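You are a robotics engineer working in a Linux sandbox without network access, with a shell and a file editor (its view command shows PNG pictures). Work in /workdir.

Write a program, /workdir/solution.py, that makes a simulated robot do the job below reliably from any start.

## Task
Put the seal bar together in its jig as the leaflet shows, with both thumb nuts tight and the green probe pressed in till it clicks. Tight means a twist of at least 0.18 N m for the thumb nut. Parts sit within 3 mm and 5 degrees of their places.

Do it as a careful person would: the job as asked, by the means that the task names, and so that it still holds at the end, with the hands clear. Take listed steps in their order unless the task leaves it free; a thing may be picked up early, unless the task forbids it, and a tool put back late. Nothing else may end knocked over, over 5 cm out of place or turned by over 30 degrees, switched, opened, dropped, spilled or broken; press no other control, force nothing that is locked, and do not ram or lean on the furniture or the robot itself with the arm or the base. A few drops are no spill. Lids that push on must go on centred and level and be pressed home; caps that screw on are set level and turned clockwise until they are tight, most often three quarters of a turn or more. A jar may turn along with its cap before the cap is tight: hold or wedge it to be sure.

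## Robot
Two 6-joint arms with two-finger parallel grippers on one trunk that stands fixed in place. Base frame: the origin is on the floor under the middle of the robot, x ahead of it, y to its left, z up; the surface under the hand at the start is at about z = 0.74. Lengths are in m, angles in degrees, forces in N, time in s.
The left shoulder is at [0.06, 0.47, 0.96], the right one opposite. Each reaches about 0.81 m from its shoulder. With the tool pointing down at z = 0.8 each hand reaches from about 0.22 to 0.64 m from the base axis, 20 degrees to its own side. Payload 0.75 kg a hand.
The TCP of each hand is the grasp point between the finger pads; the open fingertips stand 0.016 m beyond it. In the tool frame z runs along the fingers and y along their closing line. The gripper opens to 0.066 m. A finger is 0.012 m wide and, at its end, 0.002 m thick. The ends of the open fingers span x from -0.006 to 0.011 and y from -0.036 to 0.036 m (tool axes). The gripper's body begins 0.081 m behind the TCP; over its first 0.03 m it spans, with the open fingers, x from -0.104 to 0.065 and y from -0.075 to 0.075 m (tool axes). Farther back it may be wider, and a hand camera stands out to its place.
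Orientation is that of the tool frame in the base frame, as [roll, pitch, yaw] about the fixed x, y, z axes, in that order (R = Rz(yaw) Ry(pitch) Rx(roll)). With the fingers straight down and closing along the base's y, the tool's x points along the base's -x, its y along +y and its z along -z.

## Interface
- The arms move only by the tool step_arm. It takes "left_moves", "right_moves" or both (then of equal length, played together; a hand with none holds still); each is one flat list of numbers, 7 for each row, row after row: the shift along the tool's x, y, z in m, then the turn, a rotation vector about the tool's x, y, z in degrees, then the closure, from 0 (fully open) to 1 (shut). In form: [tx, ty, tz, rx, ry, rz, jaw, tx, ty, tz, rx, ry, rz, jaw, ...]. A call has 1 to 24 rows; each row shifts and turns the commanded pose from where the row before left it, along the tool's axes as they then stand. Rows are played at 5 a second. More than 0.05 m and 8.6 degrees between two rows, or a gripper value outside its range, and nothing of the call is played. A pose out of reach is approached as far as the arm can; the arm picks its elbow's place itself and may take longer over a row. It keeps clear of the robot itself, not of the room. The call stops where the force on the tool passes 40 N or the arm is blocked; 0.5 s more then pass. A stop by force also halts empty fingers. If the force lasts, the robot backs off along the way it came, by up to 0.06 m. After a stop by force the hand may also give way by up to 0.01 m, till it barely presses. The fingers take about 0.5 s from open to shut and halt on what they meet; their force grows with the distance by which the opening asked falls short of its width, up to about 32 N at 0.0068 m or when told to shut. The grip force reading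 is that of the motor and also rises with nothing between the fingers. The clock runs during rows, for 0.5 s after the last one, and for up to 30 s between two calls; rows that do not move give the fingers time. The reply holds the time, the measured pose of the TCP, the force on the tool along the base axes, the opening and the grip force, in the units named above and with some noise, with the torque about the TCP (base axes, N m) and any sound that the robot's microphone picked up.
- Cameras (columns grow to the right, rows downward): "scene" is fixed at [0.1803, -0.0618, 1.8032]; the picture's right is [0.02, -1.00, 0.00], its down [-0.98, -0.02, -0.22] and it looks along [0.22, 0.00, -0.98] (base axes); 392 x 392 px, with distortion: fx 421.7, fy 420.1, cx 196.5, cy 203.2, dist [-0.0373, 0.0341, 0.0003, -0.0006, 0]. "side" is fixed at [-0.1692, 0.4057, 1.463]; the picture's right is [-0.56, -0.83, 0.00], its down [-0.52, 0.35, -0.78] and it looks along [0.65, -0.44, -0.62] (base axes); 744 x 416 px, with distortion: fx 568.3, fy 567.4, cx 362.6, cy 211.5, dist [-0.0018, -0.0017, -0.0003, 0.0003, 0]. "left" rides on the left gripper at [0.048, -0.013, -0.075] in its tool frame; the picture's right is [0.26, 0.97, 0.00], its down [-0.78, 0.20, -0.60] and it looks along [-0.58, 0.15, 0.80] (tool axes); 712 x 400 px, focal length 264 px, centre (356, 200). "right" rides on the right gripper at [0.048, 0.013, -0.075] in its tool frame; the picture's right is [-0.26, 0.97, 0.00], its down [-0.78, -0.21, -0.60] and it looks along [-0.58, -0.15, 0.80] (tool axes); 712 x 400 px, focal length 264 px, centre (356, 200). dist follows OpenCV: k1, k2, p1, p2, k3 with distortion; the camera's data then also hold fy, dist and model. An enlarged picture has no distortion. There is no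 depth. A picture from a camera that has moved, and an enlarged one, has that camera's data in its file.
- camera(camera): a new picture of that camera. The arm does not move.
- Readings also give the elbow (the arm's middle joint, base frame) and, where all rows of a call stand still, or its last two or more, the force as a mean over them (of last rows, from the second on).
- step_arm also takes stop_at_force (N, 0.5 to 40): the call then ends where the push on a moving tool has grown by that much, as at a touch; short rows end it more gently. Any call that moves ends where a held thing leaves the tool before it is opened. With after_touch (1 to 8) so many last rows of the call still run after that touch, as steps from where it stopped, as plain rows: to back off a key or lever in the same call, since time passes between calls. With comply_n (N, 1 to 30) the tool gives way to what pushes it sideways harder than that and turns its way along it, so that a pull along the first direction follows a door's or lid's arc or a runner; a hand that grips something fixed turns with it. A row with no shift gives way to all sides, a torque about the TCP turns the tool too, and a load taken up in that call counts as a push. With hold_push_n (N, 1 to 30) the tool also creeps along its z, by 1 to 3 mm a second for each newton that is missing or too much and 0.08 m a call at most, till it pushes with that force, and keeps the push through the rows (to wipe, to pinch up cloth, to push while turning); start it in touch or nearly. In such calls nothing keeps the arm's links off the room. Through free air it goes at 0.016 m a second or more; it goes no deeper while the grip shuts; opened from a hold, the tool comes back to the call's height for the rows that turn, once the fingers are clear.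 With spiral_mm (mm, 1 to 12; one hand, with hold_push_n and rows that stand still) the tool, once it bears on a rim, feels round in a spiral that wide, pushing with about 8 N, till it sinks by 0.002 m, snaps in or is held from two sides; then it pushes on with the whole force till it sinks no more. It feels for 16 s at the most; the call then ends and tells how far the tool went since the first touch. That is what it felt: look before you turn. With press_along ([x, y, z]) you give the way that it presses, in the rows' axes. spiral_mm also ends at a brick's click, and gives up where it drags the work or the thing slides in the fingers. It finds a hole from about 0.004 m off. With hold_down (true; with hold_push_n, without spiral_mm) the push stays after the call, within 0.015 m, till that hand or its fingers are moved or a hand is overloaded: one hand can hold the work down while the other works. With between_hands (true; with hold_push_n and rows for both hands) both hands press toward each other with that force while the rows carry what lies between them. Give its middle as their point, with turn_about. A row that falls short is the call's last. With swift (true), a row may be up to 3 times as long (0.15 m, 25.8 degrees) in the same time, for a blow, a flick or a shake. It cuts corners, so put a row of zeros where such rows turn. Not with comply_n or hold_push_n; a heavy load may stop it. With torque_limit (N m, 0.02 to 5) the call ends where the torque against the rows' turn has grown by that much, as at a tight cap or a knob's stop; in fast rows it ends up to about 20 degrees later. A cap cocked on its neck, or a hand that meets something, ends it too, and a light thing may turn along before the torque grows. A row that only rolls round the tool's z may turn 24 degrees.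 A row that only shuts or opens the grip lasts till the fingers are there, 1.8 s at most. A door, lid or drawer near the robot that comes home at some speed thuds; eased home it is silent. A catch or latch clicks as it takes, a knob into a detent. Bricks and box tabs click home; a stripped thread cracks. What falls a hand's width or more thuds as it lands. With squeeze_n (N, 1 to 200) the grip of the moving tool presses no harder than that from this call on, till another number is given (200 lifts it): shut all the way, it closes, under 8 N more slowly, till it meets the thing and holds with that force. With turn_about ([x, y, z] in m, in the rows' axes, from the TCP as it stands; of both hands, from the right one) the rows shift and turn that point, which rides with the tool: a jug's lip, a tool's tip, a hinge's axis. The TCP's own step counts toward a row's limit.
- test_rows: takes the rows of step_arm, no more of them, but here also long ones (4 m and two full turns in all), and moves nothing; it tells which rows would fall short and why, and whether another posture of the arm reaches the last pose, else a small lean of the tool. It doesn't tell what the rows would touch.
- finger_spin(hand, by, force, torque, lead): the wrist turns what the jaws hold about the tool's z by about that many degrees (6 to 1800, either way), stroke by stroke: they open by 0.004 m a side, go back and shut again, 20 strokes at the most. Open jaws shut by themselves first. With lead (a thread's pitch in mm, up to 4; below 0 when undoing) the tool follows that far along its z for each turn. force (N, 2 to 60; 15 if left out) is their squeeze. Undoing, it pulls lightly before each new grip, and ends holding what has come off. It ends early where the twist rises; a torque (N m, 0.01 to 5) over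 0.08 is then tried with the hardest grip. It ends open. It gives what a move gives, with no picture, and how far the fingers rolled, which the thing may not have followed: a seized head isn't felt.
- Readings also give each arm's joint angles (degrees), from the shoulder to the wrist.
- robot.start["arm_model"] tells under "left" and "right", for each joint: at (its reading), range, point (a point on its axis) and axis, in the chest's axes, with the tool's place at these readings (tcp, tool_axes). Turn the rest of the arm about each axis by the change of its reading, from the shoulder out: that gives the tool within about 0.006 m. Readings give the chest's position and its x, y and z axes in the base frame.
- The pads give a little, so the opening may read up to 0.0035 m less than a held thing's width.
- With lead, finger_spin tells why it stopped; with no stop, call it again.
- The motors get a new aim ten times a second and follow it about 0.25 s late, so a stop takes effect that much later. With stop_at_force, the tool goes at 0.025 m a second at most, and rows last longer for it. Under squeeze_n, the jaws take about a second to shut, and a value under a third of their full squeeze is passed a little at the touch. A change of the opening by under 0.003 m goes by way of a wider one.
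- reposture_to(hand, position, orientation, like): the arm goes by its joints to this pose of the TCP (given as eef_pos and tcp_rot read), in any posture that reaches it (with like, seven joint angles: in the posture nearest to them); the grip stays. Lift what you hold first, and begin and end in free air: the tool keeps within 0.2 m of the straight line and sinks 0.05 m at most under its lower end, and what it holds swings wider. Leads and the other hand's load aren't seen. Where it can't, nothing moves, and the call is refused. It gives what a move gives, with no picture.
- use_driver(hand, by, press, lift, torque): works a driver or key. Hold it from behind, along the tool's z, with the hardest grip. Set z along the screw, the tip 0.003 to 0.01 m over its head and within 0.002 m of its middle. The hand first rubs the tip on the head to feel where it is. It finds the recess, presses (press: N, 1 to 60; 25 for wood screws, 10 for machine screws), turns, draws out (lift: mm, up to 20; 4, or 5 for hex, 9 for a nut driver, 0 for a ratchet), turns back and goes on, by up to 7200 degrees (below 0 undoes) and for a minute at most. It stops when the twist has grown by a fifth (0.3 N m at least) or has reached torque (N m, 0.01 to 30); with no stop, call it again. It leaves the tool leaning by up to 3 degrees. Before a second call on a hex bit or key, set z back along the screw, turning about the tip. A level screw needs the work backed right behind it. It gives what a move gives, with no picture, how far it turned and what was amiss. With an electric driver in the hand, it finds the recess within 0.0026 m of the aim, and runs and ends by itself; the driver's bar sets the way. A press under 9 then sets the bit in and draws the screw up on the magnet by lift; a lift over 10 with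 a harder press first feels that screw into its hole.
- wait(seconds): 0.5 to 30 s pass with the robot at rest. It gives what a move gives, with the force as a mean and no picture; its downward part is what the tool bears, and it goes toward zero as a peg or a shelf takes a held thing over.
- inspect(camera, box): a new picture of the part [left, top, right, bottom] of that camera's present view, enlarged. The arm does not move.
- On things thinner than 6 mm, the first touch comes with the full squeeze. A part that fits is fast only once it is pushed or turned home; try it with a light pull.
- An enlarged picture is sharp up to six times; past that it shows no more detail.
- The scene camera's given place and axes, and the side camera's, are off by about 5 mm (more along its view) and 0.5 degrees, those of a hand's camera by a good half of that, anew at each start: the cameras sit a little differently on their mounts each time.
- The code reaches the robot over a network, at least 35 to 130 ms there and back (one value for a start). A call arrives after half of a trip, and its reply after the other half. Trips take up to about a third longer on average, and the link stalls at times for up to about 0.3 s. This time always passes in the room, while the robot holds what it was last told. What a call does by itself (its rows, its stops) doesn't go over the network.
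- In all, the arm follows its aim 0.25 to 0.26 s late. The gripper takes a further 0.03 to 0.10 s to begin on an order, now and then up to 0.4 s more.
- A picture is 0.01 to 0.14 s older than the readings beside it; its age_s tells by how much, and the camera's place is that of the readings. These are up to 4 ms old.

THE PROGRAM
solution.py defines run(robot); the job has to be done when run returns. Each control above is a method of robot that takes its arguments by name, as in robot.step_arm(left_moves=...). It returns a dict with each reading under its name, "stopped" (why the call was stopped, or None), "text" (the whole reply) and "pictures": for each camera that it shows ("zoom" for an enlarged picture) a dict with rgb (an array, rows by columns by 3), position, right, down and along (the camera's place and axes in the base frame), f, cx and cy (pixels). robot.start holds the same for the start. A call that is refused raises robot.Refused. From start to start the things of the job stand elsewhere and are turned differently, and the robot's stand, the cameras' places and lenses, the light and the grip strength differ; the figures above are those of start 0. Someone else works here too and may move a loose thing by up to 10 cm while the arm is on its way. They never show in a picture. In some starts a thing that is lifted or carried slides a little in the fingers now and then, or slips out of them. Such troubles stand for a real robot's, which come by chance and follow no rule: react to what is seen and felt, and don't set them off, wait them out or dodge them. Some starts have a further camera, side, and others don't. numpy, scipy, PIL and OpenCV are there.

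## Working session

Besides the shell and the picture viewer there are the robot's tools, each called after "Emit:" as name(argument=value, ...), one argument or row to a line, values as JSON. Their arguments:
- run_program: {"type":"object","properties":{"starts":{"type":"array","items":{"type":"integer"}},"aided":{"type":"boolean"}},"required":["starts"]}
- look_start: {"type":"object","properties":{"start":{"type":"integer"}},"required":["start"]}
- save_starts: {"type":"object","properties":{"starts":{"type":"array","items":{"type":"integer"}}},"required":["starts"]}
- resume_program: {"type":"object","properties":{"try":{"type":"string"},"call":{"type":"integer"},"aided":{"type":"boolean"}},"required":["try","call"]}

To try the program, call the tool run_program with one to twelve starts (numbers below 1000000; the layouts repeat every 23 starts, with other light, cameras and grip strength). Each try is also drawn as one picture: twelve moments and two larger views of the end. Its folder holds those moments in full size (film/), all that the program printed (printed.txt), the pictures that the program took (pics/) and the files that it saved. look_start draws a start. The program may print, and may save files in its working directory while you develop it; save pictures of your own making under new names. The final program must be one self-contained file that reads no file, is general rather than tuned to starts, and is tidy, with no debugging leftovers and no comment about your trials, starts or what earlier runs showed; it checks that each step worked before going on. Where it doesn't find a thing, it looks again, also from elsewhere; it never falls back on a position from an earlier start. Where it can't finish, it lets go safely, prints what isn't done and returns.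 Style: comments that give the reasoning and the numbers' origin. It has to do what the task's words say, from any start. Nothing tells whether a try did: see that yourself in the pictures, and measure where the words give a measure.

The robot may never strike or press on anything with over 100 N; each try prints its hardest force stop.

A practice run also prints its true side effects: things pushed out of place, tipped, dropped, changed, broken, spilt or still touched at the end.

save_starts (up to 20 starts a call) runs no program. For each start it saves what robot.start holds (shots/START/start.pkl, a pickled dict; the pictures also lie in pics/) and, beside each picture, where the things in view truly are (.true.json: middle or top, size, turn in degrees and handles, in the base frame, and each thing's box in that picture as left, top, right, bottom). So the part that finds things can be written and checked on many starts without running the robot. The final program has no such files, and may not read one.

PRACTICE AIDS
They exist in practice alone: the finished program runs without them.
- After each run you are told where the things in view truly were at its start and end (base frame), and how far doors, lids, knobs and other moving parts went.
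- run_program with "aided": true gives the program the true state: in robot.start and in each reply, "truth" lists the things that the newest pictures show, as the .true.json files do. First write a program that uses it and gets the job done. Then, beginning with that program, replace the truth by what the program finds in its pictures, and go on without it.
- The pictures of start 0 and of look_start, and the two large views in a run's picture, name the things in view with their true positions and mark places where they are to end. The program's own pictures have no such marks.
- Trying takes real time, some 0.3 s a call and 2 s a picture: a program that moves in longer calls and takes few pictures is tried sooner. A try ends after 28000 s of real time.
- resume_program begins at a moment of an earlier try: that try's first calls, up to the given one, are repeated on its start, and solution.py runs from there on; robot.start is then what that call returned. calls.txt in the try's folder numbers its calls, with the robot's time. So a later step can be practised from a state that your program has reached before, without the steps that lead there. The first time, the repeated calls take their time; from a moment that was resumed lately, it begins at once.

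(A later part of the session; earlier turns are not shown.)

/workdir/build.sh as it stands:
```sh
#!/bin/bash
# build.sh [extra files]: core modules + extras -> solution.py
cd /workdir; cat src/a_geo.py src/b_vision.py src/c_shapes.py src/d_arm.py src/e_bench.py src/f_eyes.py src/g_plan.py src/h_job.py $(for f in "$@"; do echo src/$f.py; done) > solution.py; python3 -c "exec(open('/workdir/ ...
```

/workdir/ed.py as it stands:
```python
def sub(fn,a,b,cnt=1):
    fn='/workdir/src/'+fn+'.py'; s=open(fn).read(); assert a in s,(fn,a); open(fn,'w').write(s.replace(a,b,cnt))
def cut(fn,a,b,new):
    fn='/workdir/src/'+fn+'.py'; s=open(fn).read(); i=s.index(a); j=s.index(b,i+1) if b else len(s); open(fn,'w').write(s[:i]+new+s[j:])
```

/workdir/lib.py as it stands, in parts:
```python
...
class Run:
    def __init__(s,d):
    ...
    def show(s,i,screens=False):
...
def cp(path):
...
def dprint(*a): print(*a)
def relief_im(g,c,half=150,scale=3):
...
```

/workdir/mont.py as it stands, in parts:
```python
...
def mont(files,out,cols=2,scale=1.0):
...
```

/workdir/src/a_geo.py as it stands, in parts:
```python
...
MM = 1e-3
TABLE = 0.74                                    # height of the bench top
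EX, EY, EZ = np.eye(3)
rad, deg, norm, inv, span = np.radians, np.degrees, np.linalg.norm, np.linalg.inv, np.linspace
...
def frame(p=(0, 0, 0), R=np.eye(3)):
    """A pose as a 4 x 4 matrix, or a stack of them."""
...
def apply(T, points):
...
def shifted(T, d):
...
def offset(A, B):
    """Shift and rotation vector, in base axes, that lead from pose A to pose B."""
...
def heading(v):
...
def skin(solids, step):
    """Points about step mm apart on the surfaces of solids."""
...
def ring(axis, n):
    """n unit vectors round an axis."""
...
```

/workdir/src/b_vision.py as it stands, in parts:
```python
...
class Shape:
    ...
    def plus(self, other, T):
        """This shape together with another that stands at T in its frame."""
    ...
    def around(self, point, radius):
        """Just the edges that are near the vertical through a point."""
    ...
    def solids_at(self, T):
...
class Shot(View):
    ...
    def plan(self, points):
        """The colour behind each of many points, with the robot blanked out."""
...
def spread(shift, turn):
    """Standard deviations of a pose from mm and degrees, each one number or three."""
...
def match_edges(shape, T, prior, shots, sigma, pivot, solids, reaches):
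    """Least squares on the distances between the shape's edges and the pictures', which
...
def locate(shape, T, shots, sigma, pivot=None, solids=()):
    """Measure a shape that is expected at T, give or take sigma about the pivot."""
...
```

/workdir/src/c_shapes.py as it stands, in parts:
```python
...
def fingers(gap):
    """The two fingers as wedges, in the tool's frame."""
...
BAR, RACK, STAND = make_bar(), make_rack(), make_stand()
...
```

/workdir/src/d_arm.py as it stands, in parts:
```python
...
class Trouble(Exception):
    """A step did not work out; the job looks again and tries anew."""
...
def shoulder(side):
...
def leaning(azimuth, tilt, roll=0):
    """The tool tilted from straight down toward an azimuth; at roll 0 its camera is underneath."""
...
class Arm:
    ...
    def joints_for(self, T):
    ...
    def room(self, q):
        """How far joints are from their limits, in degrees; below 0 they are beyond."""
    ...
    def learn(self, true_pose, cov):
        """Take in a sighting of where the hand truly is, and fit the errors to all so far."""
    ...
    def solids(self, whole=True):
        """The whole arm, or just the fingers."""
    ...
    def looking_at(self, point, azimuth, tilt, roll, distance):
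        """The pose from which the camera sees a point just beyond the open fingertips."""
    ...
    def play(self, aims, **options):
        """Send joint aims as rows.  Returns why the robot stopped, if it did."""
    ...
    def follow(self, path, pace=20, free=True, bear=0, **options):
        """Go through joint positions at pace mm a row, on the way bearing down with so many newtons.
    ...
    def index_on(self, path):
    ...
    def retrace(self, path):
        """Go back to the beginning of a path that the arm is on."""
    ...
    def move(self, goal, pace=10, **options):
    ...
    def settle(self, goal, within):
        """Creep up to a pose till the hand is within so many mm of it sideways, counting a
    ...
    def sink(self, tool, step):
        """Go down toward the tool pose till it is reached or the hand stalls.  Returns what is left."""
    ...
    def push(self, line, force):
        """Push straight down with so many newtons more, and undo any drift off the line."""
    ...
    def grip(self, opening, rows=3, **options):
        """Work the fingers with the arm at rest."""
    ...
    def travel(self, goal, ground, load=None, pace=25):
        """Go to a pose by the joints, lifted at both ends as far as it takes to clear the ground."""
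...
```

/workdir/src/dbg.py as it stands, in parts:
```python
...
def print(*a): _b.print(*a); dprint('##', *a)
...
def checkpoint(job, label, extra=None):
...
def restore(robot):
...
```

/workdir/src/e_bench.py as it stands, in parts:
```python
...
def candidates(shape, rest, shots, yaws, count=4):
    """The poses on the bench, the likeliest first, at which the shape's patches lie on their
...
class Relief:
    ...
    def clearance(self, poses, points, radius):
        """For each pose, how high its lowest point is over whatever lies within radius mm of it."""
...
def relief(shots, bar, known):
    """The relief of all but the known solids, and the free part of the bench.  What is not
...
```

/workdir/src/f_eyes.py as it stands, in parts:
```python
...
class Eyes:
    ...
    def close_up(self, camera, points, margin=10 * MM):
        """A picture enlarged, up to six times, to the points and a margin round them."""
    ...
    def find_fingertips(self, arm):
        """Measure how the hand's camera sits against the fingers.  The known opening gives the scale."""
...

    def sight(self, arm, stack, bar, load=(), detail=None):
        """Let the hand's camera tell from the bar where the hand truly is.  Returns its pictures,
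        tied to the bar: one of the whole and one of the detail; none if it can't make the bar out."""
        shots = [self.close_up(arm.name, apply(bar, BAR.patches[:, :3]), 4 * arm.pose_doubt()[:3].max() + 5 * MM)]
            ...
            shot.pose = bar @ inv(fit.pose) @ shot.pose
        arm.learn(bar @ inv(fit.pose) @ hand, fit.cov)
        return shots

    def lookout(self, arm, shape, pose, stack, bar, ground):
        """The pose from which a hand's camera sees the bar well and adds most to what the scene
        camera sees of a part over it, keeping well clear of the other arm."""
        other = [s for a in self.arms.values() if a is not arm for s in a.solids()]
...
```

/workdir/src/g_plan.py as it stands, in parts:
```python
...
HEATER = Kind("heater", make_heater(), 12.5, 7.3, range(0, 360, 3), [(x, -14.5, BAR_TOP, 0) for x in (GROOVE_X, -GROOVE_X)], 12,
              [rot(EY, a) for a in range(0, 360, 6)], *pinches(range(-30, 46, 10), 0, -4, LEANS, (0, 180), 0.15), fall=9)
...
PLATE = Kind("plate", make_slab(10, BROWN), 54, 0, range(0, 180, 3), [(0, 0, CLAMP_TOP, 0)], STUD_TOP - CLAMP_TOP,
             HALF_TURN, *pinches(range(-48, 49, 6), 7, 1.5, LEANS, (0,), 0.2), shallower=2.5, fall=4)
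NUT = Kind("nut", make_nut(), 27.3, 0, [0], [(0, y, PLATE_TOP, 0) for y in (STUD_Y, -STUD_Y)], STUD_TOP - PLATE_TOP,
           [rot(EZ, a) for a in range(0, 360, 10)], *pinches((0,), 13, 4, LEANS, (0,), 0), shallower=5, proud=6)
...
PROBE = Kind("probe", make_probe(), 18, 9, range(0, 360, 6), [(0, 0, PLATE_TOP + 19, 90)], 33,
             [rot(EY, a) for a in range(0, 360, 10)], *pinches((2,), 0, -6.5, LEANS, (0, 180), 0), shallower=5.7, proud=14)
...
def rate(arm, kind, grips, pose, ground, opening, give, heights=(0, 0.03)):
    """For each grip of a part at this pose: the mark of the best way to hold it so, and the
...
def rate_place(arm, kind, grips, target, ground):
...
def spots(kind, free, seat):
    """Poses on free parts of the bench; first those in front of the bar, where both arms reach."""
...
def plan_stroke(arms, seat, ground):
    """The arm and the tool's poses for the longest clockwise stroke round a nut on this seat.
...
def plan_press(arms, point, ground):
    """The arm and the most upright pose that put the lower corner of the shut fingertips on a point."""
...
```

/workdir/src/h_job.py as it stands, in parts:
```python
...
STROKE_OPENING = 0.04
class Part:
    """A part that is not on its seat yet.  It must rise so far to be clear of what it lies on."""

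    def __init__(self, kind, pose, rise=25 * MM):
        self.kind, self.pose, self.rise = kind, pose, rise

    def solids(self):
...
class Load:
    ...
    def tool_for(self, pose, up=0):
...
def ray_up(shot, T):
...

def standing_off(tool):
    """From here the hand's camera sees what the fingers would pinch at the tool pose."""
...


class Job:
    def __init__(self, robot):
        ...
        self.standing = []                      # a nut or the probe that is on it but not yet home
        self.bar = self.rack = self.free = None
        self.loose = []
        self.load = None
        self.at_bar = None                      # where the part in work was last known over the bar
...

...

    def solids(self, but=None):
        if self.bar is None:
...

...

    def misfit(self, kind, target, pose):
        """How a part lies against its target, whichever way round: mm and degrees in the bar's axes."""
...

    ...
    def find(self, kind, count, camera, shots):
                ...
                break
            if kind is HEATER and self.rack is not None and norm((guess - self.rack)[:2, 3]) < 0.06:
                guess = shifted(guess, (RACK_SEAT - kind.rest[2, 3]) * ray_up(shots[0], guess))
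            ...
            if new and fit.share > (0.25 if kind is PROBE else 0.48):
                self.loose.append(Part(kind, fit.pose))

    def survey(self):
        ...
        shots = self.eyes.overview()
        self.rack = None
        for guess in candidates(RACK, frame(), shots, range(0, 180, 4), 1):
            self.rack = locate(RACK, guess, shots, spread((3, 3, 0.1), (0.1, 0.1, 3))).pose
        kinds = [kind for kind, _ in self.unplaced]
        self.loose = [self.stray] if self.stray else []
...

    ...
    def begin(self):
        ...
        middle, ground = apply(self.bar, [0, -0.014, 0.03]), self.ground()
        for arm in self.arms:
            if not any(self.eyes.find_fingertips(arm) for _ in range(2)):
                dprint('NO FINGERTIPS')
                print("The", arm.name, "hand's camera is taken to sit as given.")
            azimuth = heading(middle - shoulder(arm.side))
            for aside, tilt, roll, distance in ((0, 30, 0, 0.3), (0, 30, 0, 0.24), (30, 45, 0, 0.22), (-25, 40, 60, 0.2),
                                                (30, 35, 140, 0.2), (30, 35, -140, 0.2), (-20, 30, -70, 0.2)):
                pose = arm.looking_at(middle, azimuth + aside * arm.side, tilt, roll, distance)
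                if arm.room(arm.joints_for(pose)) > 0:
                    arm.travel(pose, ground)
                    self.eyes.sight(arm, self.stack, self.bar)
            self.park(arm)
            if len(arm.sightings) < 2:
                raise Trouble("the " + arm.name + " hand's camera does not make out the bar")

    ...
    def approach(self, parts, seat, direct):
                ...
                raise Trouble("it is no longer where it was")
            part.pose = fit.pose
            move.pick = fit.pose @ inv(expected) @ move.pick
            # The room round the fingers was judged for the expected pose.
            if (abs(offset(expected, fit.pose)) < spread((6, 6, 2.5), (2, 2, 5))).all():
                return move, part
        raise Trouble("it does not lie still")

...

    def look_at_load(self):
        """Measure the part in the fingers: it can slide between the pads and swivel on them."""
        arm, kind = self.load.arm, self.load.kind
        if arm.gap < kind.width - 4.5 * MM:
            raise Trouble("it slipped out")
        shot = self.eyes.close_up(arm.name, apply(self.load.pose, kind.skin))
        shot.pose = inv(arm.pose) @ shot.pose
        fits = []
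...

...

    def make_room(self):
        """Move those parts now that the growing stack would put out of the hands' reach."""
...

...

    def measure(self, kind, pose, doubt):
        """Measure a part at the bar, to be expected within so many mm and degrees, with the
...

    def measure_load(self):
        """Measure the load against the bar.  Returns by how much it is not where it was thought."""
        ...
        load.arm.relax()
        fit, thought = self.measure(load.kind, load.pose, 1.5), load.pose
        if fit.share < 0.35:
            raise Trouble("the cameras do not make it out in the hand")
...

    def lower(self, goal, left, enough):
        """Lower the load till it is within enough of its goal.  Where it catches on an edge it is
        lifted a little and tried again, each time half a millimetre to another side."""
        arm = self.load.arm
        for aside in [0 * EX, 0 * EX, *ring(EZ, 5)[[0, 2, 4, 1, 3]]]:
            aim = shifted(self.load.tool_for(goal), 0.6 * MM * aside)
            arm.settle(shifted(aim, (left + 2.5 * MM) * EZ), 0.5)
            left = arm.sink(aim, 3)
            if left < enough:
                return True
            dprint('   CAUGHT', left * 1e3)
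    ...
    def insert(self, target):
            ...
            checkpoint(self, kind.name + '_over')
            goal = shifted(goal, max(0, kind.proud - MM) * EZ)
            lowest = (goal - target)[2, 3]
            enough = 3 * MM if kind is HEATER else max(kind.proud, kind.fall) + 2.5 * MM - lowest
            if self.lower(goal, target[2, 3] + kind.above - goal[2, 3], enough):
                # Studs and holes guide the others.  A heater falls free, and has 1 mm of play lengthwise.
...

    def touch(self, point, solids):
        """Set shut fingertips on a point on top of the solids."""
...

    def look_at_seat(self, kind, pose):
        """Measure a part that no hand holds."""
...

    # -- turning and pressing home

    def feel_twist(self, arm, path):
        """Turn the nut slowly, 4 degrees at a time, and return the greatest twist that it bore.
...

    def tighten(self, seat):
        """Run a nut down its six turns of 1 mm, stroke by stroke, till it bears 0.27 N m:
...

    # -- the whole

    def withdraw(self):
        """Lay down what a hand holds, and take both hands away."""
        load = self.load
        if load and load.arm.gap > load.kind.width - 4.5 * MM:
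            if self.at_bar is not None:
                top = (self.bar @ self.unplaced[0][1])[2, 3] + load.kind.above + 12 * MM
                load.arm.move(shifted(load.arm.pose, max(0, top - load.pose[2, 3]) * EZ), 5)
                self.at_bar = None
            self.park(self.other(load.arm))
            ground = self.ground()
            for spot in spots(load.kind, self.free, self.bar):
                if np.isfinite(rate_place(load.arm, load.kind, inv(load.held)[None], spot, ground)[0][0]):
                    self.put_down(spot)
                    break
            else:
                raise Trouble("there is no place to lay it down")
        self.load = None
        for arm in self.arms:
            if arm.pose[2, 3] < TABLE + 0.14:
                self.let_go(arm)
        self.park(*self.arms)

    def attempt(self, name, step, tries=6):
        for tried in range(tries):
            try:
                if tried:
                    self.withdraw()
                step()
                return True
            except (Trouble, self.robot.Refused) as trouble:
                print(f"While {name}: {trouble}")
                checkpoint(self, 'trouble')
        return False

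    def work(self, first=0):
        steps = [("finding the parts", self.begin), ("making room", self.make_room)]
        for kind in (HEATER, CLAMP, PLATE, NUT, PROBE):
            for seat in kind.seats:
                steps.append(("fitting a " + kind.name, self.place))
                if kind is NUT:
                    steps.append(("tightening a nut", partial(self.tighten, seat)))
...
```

```bash
cd /workdir; python3 - <<'E'
from ed import *
sub('h_job','''    def __init__(self, kind, pose, rise=25 * MM):
        self.kind, self.pose, self.rise = kind, pose, rise
''','''    def __init__(self, kind, pose, rise=25 * MM):
        self.kind, self.pose, self.rise = kind, pose, rise
''')
sub('h_job','''def standing_off(tool):''','''def on_bench(kind, pose, up=EZ):
    """One camera judges depth badly; but no part reaches below the bench top."""
    return shifted(pose, max(0, TABLE - apply(pose, kind.skin)[:, 2].min()) * up)


def standing_off(tool):''')
sub('h_job','''        self.bar = self.rack = self.free = None
        self.loose = []
''','''        self.bar = self.free = None
        self.fixtures = {}                      # the poses of the rack and the stand
        self.loose = []
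''')
cut('h_job','''    def solids(self, but=None):''','''    def misfit(''','''    def solids(self, *but):
        if self.bar is None:
            return []
        fixed = [solid for shape, pose in self.fixtures.items() for solid in shape.solids_at(pose)]
        loose = [solid for part in self.loose if part not in but for solid in part.solids()]
        return self.stack.solids_at(self.bar) + self.standing + fixed + loose

    def ground(self, *but):
        return self.bench.plus(self.solids(*but))

''')
sub('h_job','''self.rack is not None and norm((guess - self.rack)[:2, 3]) < 0.06:''','''RACK in self.fixtures and norm((guess - self.fixtures[RACK])[:2, 3]) < 0.06:''')
sub('h_job','''                self.loose.append(Part(kind, fit.pose))''','''                self.loose.append(Part(kind, on_bench(kind, fit.pose, ray_up(shot, fit.pose))))''')
cut('h_job','''        self.rack = None
        for guess in candidates(RACK''','''        kinds = [''','''        self.fixtures = {}
        for shape in RACK, STAND:
            fits = [locate(shape, guess, shots, spread((3, 3, 0.1), (0.1, 0.1, 3)))
                    for guess in candidates(shape, frame(), shots, range(0, 180, 4), 3)]
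            for fit in sorted(fits, key=lambda fit: fit.found)[-1:]:
                if fit.share > 0.45:
                    self.fixtures[shape] = fit.pose
''')
cut('h_job','''        for arm in self.arms:
            if not any(self.eyes.find_fingertips''','''            self.park(arm)
            if len(arm.sightings)''','''        for arm in self.arms:
            azimuth, tips_found = heading(middle - shoulder(arm.side)), False
            for aside, tilt, roll, distance in ((0, 30, 0, 0.3), (0, 30, 0, 0.24), (30, 45, 0, 0.22), (-25, 40, 60, 0.2),
                                                (30, 35, 140, 0.2), (30, 35, -140, 0.2), (-20, 30, -70, 0.2)):
                pose = arm.looking_at(middle, azimuth + aside * arm.side, tilt, roll, distance)
                if arm.room(arm.joints_for(pose)) > 0:
                    arm.travel(pose, ground)
                    tips_found = tips_found or self.eyes.find_fingertips(arm)
                    dprint('TIPS', arm.name, tips_found, (arm.mount - arm.given_mount)[:3, 3] * 1e3)
                    self.eyes.sight(arm, self.stack, self.bar)
''')
sub('h_job','''            if len(arm.sightings) < 2:
                raise Trouble("the " + arm.name + " hand's camera does not make out the bar")''','''            if len(arm.sightings) < 2 or not tips_found:
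                raise Trouble("the " + arm.name + " hand's camera does not make out the bar and the fingers")''')
sub('h_job','''            part.pose = fit.pose
            move.pick = fit.pose @ inv(expected) @ move.pick
            # The room round the fingers was judged for the expected pose.
            if (abs(offset(expected, fit.pose)) < spread((6, 6, 2.5), (2, 2, 5))).all():
                return move, part
''','''            part.pose = on_bench(kind, fit.pose, ray_up(shot, fit.pose) / 2)
            move.pick = part.pose @ inv(expected) @ move.pick
            # The room round the fingers was judged for the expected pose.
            if (abs(offset(expected, part.pose)) < spread((6, 6, 2.5), (2, 2, 5))).all():
                return move, part
            part.pose = on_bench(kind, part.pose)
''')
sub('h_job','shot.pose = inv(arm.pose) @ shot.pose','shot.pose = arm.mount')
cut('h_job','''    def measure(self, kind, pose, doubt):''','''    def measure_load(''','''    def look_at_bar(self, kind, pose):
        """Pictures of a part at the bar, from the scene camera and the hands that are out."""
        points, load = apply(pose, kind.skin), kind.shape.solids_at(pose)
        # The plate has play on the studs, so the stud or hole itself has the last word.
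        guide = self.stack.around(self.unplaced[0][1][:3, 3], 5 * MM) if kind.proud else None
        shots = []
        for arm in self.arms:
            if not self.parked(arm):
                far = norm(arm.pose[:3, 3] - pose[:3, 3]) > 0.09
                shots += self.eyes.sight(arm, self.stack, self.bar, load, points if far and guide else None, guide)[-1:]
        if not shots:
            raise Trouble("the hands' cameras do not make out the bar")
        return shots + [self.eyes.close_up("scene", points)]

    def measure(self, kind, poses, shots, doubt):
        """Measure a part at the bar, to be expected within so many mm and degrees of one of the poses."""
        fits = []
        for wider, pose in product((1, 3), poses):
            if wider == 1 or max(fit.share for fit in fits) < 0.5:
                sigma = wider * spread(doubt, doubt)
                fits.append(locate(kind.shape, pose, shots, sigma, solids=self.stack.solids_at(self.bar)))
        return max(fits, key=lambda fit: fit.found)

''')
sub('h_job','''        fit, thought = self.measure(load.kind, load.pose, 1.5), load.pose
''','''        self.feel_load()
        shots = self.look_at_bar(load.kind, load.pose)
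        fit, thought = self.measure(load.kind, [load.pose], shots, 1.5), load.pose
''')
sub('h_job','''    def look_at_load(self):''','''    def feel_load(self):
        if self.load.arm.gap < self.load.kind.width - 4.5 * MM:
            raise Trouble("it slipped out")

    def look_at_load(self):''')
sub('h_job','''        if arm.gap < kind.width - 4.5 * MM:
            raise Trouble("it slipped out")
        shot =''','''        self.feel_load()
        shot =''')
sub('h_job','''        lifted a little and tried again, each time half a millimetre to another side."""
        arm = self.load.arm
        for aside in [0 * EX, 0 * EX, *ring(EZ, 5)[[0, 2, 4, 1, 3]]]:
            aim = shifted(self.load.tool_for(goal), 0.6 * MM * aside)
''','''        lifted a little and tried again, each time to another side; the holes have 1 mm of play."""
        arm = self.load.arm
        for aside in [0 * EX, 0 * EX, *0.9 * ring(EZ, 4), *1.9 * ring(EZ, 6)]:
            aim = shifted(self.load.tool_for(goal), MM * aside)
''')
sub('h_job','''            left = arm.sink(aim, 3)
''','''            left = arm.sink(aim, 3)
            self.feel_load()
''')
sub('h_job','''            goal = shifted(goal, max(0, kind.proud - MM) * EZ)
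            lowest = (goal - target)[2, 3]
            enough = 3 * MM if kind is HEATER else max(kind.proud, kind.fall) + 2.5 * MM - lowest
''','''            lowest = max((goal - target)[2, 3], kind.proud - MM)
            goal, enough = shifted(target, lowest * EZ), max(kind.proud, kind.fall) + 2.5 * MM - lowest
''')
cut('h_job','''    def look_at_seat(''','''    # -- turning and pressing home''','''    def seated(self, kind, target):
        """Measure a part that no hand holds.  Returns its pose if it is on its seat, where it may
        still stand proud.  Before it is given up, it is looked at from two more sides."""
        expected = [shifted(target, up * EZ) for up in {kind.proud, 0}]
        for look in range(3):
            out = [arm for arm in self.arms if not self.parked(arm)]
            if look or len(out) < 2:
                far = max(out, key=lambda arm: norm((arm.pose - target)[:3, 3]), default=self.arms[int(target[1, 3] < 0)])
                self.watch(self.other(far) if len(out) == 1 else far, kind, expected[0])
            shots = self.look_at_bar(kind, shifted(target, kind.proud / 2 * EZ))
            fit = self.measure(kind, expected, shots, 2)
            miss = self.misfit(kind, shifted(target, kind.proud / 2 * EZ), fit.pose)
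            dprint('SEATED', kind.name, self.misfit(kind, target, fit.pose).round(1), round(fit.share, 2))
            # Only its height tells that a part is off its stud, for sideways one view may err by 3 mm.
            bounds = (2, 5, 4.5, 4, 4, 1.8) if kind is HEATER else (4.5, 4.5, kind.proud / 2 / MM + 3.5, 4, 4, 3)
            if fit.share > 0.42 and (abs(miss) < bounds).all():
                return fit.pose
            fit = max(fit, self.measure(kind, [self.at_bar], shots, 3), key=lambda fit: fit.found)
            if fit.share > 0.55 and look:
                break
        self.at_bar, self.standing = None, []
        if fit.share > 0.5:
            self.stray = Part(kind, fit.pose, max(25 * MM, target[2, 3] + kind.above + 5 * MM - fit.pose[2, 3]))
        raise Trouble("it is not on its seat")

    def fetch(self, kind, target):
        """Bring a part to its seat, by way of the bench where one grip will not do."""
        for _ in range(5):
            self.survey()
            self.look_round(kind)
            parts = [self.stray] if self.stray else [part for part in self.loose if part.kind is kind]
            destination = self.pick(parts, target)
            if destination is target:
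                return self.insert(target)
            self.put_down(destination)
        raise Trouble("no grip gets it to the bar")

    def fit_next(self):
        """Put the next part on the bar, and work on it till the cameras show it all the way down."""
        kind, seat = self.unplaced[0]
        target = self.bar @ seat
        if self.at_bar is None:
            self.fetch(kind, target)
        worked = not kind.proud
        for _ in range(5):
            pose = self.seated(kind, target)
            miss = self.misfit(kind, target, pose)
            if worked and miss[2] + (90 * abs(rad(miss[3])) if kind is HEATER else 0) < 2.2:
                self.stack, self.standing, self.at_bar = self.stack.plus(kind.shape, seat), [], None
                del self.unplaced[0]
                return
            self.standing = kind.shape.solids_at(pose if kind is HEATER else shifted(target, miss[2] * MM * EZ))
            checkpoint(self, kind.name + '_standing')
            if kind is HEATER:
                self.draw_in(pose, miss[1])
            elif kind is NUT:
                self.tighten(target)
            else:
                self.press(shifted(target, miss[2] * MM * EZ), kind)
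            self.standing, worked = [], True
        raise Trouble("it does not go all the way down")

''')
cut('h_job','''    def touch(self, point, solids):''','''    def seated(''','')
sub('h_job','''    def feel_twist(''','''    def touch(self, point):
        """Set shut fingertips on a point on top of the standing part."""
        ground = self.ground()
        arm, tool = plan_press(self.arms, point, ground)
        self.park(self.other(arm))
        arm.opening = 0
        arm.travel(shifted(tool, 25 * MM * EZ), ground)
        self.eyes.sight(arm, self.stack, self.bar, self.standing)
        arm.settle(shifted(tool, 5 * MM * EZ), 1)
        arm.sink(shifted(tool, -4 * MM * EZ), 2)
        return arm, tool

    def draw_in(self, pose, miss):
        """A heater that misses its seat lengthwise by 1 mm has its ceramic end high; a fingertip draws it in."""
        arm, _ = self.touch(apply(pose, [0, 0.014, 0]) + 6.25 * MM * EZ)
        arm.move(shifted(arm.pose, -(miss + 2 * np.sign(miss)) * MM * self.bar[:3, 1] - 5 * MM * EZ), 1, free=False)
        arm.move(shifted(arm.pose, 30 * MM * EZ), 5)

    def feel_twist(''')
cut('h_job','''    def tighten(self, seat):''','''    # -- the whole''','''    def tighten(self, target):
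        """Run a nut down its six turns of 1 mm, stroke by stroke, till it bears 0.27 N m:
        the 0.18 asked for and twice the readings' scatter."""
        ground = self.ground()
        arm, tools = plan_stroke(self.arms, target, ground)
        dprint('STROKE', arm.name, len(tools) * 4, deg(arm.joints_for(tools[[0, -1]])).round().tolist())
        self.park(self.other(arm))
        arm.opening = STROKE_OPENING
        for tool in tools[-1], tools[0]:
            arm.travel(shifted(tool, 30 * MM * EZ), ground)
            self.eyes.sight(arm, self.stack, self.bar, self.standing)
        arm.move(shifted(tools[0], 2 * MM * EZ), 5)
        arm.settle(tools[0], 1.5)
        path, turns = arm.joints_for(tools), 0
        while True:
            arm.grip(0)
            if not -4.5 * MM < arm.gap - NUT.width < 2 * MM:
                raise Trouble("the fingers missed the nut")
            dprint('      from', show(tools[0], arm.pose))
            # Friction lets the hand stray 5 mm upward, which would lift a nut whose thread has not yet taken.
            stopped = arm.follow(path[1:], 25, free=False, bear=4 if turns < 1.5 else 0, torque_limit=0.3)
            turns += 4 * arm.index_on(path) / 360
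            dprint('   stroke', round(turns, 2), arm.twist, arm.gap, show(tools[-1], arm.pose), bool(stopped))
            arm.grip(STROKE_OPENING)
            if (stopped or turns > 6.5) and self.feel_twist(arm, path) > 0.27:
                return self.let_go(arm)
            if turns > 9:
                raise Trouble("the nut does not get tight")
            turns += 0.1 * bool(stopped)
            arm.retrace(path)

    def press(self, pose, kind):
        """Press a part down from above.  The probe snaps home at about 10 N; in the pinch it
        would swivel and jam."""
        arm, tool = self.touch(np.r_[pose[:2, 3], apply(pose, kind.skin)[:, 2].max()] + (kind is not PROBE) * 0.015 * pose[:3, 1])
        arm.heard = ""
        while arm.upthrust < (32 if kind is PROBE and "snap" not in arm.heard else 16) and arm.pose[2, 3] > tool[2, 3] - 25 * MM:
            if arm.push(tool, 1.5) or deg(abs(arm.aim - arm.q).max()) > 9:
                break
            dprint('   push', show(tool, arm.pose), arm.upthrust)
        arm.move(shifted(tool, 25 * MM * EZ), 5)

''')
cut('h_job','''    def withdraw(self):''',None,'''    def withdraw(self):
        """Lay down what a hand holds, and take both hands away."""
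        load = self.load
        if load and load.arm.gap > load.kind.width - 4.5 * MM:
            if self.at_bar is not None:
                top = (self.bar @ self.unplaced[0][1])[2, 3] + load.kind.above + 12 * MM
                load.arm.move(shifted(load.arm.pose, max(0, top - load.pose[2, 3]) * EZ), 5)
                self.at_bar = None
            self.park(self.other(load.arm))
            self.lay_down()
        self.load = None
        for arm in self.arms:
            if arm.pose[2, 3] < TABLE + 0.14:
                self.let_go(arm)
        self.park(*self.arms)

    def attempt(self, name, step, tries=8):
        for tried in range(tries):
            try:
                if tried:
                    self.withdraw()
                step()
                return True
            except (Trouble, self.robot.Refused) as trouble:
                print(f"While {name}: {trouble}")
                checkpoint(self, 'trouble')
        return False

    def work(self):
        going = self.attempt("finding the parts", self.begin) and self.attempt("making room", self.make_room)
        while going and self.unplaced:
            checkpoint(self, 'left%d' % len(self.unplaced))
            going = self.attempt("fitting the " + self.unplaced[0][0].name, self.fit_next)
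        self.attempt("taking the hands away", self.withdraw)
        print("The seal bar is put together." if going else "Not fitted: " + ", ".join(kind.name for kind, _ in self.unplaced))


def run(robot):
    Job(robot).work()
''')
sub('h_job','''    def make_room(self):''','''    def lay_down(self):
        """Be rid of the load: level if the grip allows it, else as it hangs in the upright hand."""
        arm, kind, held, ground = self.load.arm, self.load.kind, self.load.held, self.ground()
        places = spots(kind, self.free, self.bar)
        for spot in places:
            if np.isfinite(rate_place(arm, kind, inv(held)[None], spot, ground)[0][0]):
                return self.put_down(spot)
        points = np.vstack([apply(held, kind.skin), skin(fingers(arm.gap), 5)])
        for spot in places:
            tool = frame(spot[:3, 3], leaning(heading(spot[:3, 3] - shoulder(arm.side)), 10))
            tool = shifted(tool, -ground.clearance(tool, points, 1) * EZ)
            if arm.room(arm.joints_for(tool)) > 3:
                arm.travel(shifted(tool, 20 * MM * EZ), ground, points, pace=15)
                arm.sink(tool, 4)
                return self.let_go(arm)
        raise Trouble("there is no place to lay it down")

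    def make_room(self):''')
sub('f_eyes','''    def sight(self, arm, stack, bar, load=(), detail=None):
        """Let the hand's camera tell from the bar where the hand truly is.  Returns its pictures,
        tied to the bar: one of the whole and one of the detail; none if it can't make the bar out."""''','''    def sight(self, arm, stack, bar, load=(), detail=None, guide=None):
        """Let the hand's camera tell from the bar where the hand truly is.  Returns its pictures,
        tied to the bar and last to the guide, a piece of it: one of the whole and one of the
        detail; none if it can't make the bar out."""''')
sub('f_eyes','''        arm.learn(bar @ inv(fit.pose) @ hand, fit.cov)
''','''        arm.learn(bar @ inv(fit.pose) @ hand, fit.cov)
        if guide:
            fit = match_edges(guide, bar, bar, shots[-1:], spread(0.6, 0.01), bar[:3, 3],
                              stack.solids_at(bar) + load, (1.5, 1, 0.7, 0.5))
            shots[-1].pose = bar @ inv(fit.pose) @ shots[-1].pose
''')
E
cat > src/r0.py <<'E'

def run(robot):
    job, x = restore(robot)
    job.begin = job.make_room = lambda: None
    job.work()
E
./build.sh dbg; cat > k6.py <<'E'
from lib import *
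import time
ims=[]
for st,c,kind in ((0,'cp_trouble_377',PLATE),(10,'cp_trouble_918',PROBE)):
    job=cp(f'022_start{st}/'+c); r=Run(f'022_start{st}')
    i=max(i for i,l in enumerate(r.log) if any(f['name']=='RACK' for f in l['fits'])); shots=[r.shot(k) for k in range(i-3,i+1)]
    job.fixtures={}
    for shape in RACK,STAND:
        t=time.time(); fits=[locate(shape,g,shots,spread((3,3,.1),(.1,.1,3))) for g in candidates(shape,frame(),shots,range(0,180,4),3)]
        print([(f.found,round(f.share,2),((f.pose-job.bar)[:2,3]*1e3).round()) for f in fits],time.time()-t); job.fixtures[shape]=max(fits,key=lambda f:f.found).pose
    p=[p for p in job.loose if p.kind is kind][0]; p.pose=on_bench(kind,p.pose,ray_up(shots[0],p.pose))
    job.bench,job.free=relief(shots,job.bar,job.solids())
    ims.append(relief_im(job.ground(),p.pose[:3,3],110,2.5))
    g=job.ground(p)
    for arm in job.arms:
        m,t=rate(arm,kind,kind.grips,p.pose,g,kind.width+6*MM,kind.shallower); print(arm.name,np.isfinite(m).sum(),m.max())
    t=time.time()
    try:
        m,_=job.plan([p],job.bar@kind.seats[0],True); print(m.arm.name,m.mark,m.target[:3,3],time.time()-t)
    except Trouble as e: print(e,time.time()-t)
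mont(ims,'v/a.png',3,.8)
E
python3 k6.py
```

```text
[(118, 0.77, array([ 20., 283.])), (118, 0.77, array([ 20., 283.])), (104, 0.68, array([ 20., 263.]))] 1.4469084739685059
[(180, 0.93, array([  75., -305.])), (183, 0.94, array([  75., -305.])), (43, 0.3, array([-9., 87.]))] 0.7907774448394775
left 0 -inf
right 276 15.533424445922975
right 30.82291083377154 [ 0.5258 -0.0443  0.784 ] 0.2217729091644287
[(114, 0.75, array([ 21., 289.])), (114, 0.75, array([ 21., 289.])), (104, 0.64, array([ 21., 269.]))] 1.4683146476745605
[(152, 0.97, array([  74., -304.])), (152, 0.97, array([  74., -304.])), (50, 0.26, array([ 27., 331.]))] 0.8170168399810791
left 0 -inf
right 20 15.743863580286124
right 30.55169562839325 [0.5326 0.0728 0.813 ] 0.18474650382995605
```

```bash
cd /workdir; ls; wc -l src/*.py solution.py
```

```text
bak
build.sh
dbg.txt
dev.py
dims.py
ed.py
g1.py
g10.py
g2.py
g3.py
g4.py
g5.py
g6.py
g7.py
g8.py
g9.py
h1.py
h2.py
h3.py
h4.py
h5.py
h6.py
h7.py
h8.py
h9.py
k1.py
k10.py
k11.py
k2.py
k3.py
k4.py
k5.py
k6.py
k7.py
k8.py
k9.py
lib.py
mont.py
pics
res.sh
runs
shots
show.py
solution.py
src
start0
t1.py
t2.py
t3.py
t4.py
v
   116 src/a_geo.py
   325 src/b_vision.py
   146 src/c_shapes.py
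   298 src/d_arm.py
    71 src/dbg.py
   102 src/e_bench.py
   114 src/f_eyes.py
   164 src/g_plan.py
   577 src/h_job.py
    66 src/k0.py
     5 src/r0.py
     1 src/state.py
    38 src/x0.py
    18 src/x1.py
    15 src/x2.py
    28 src/x3.py
    35 src/x4.py
    12 src/x5.py
    12 src/x6.py
    46 src/x7.py
    38 src/x8.py
  1913 solution.py
  4140 total
```

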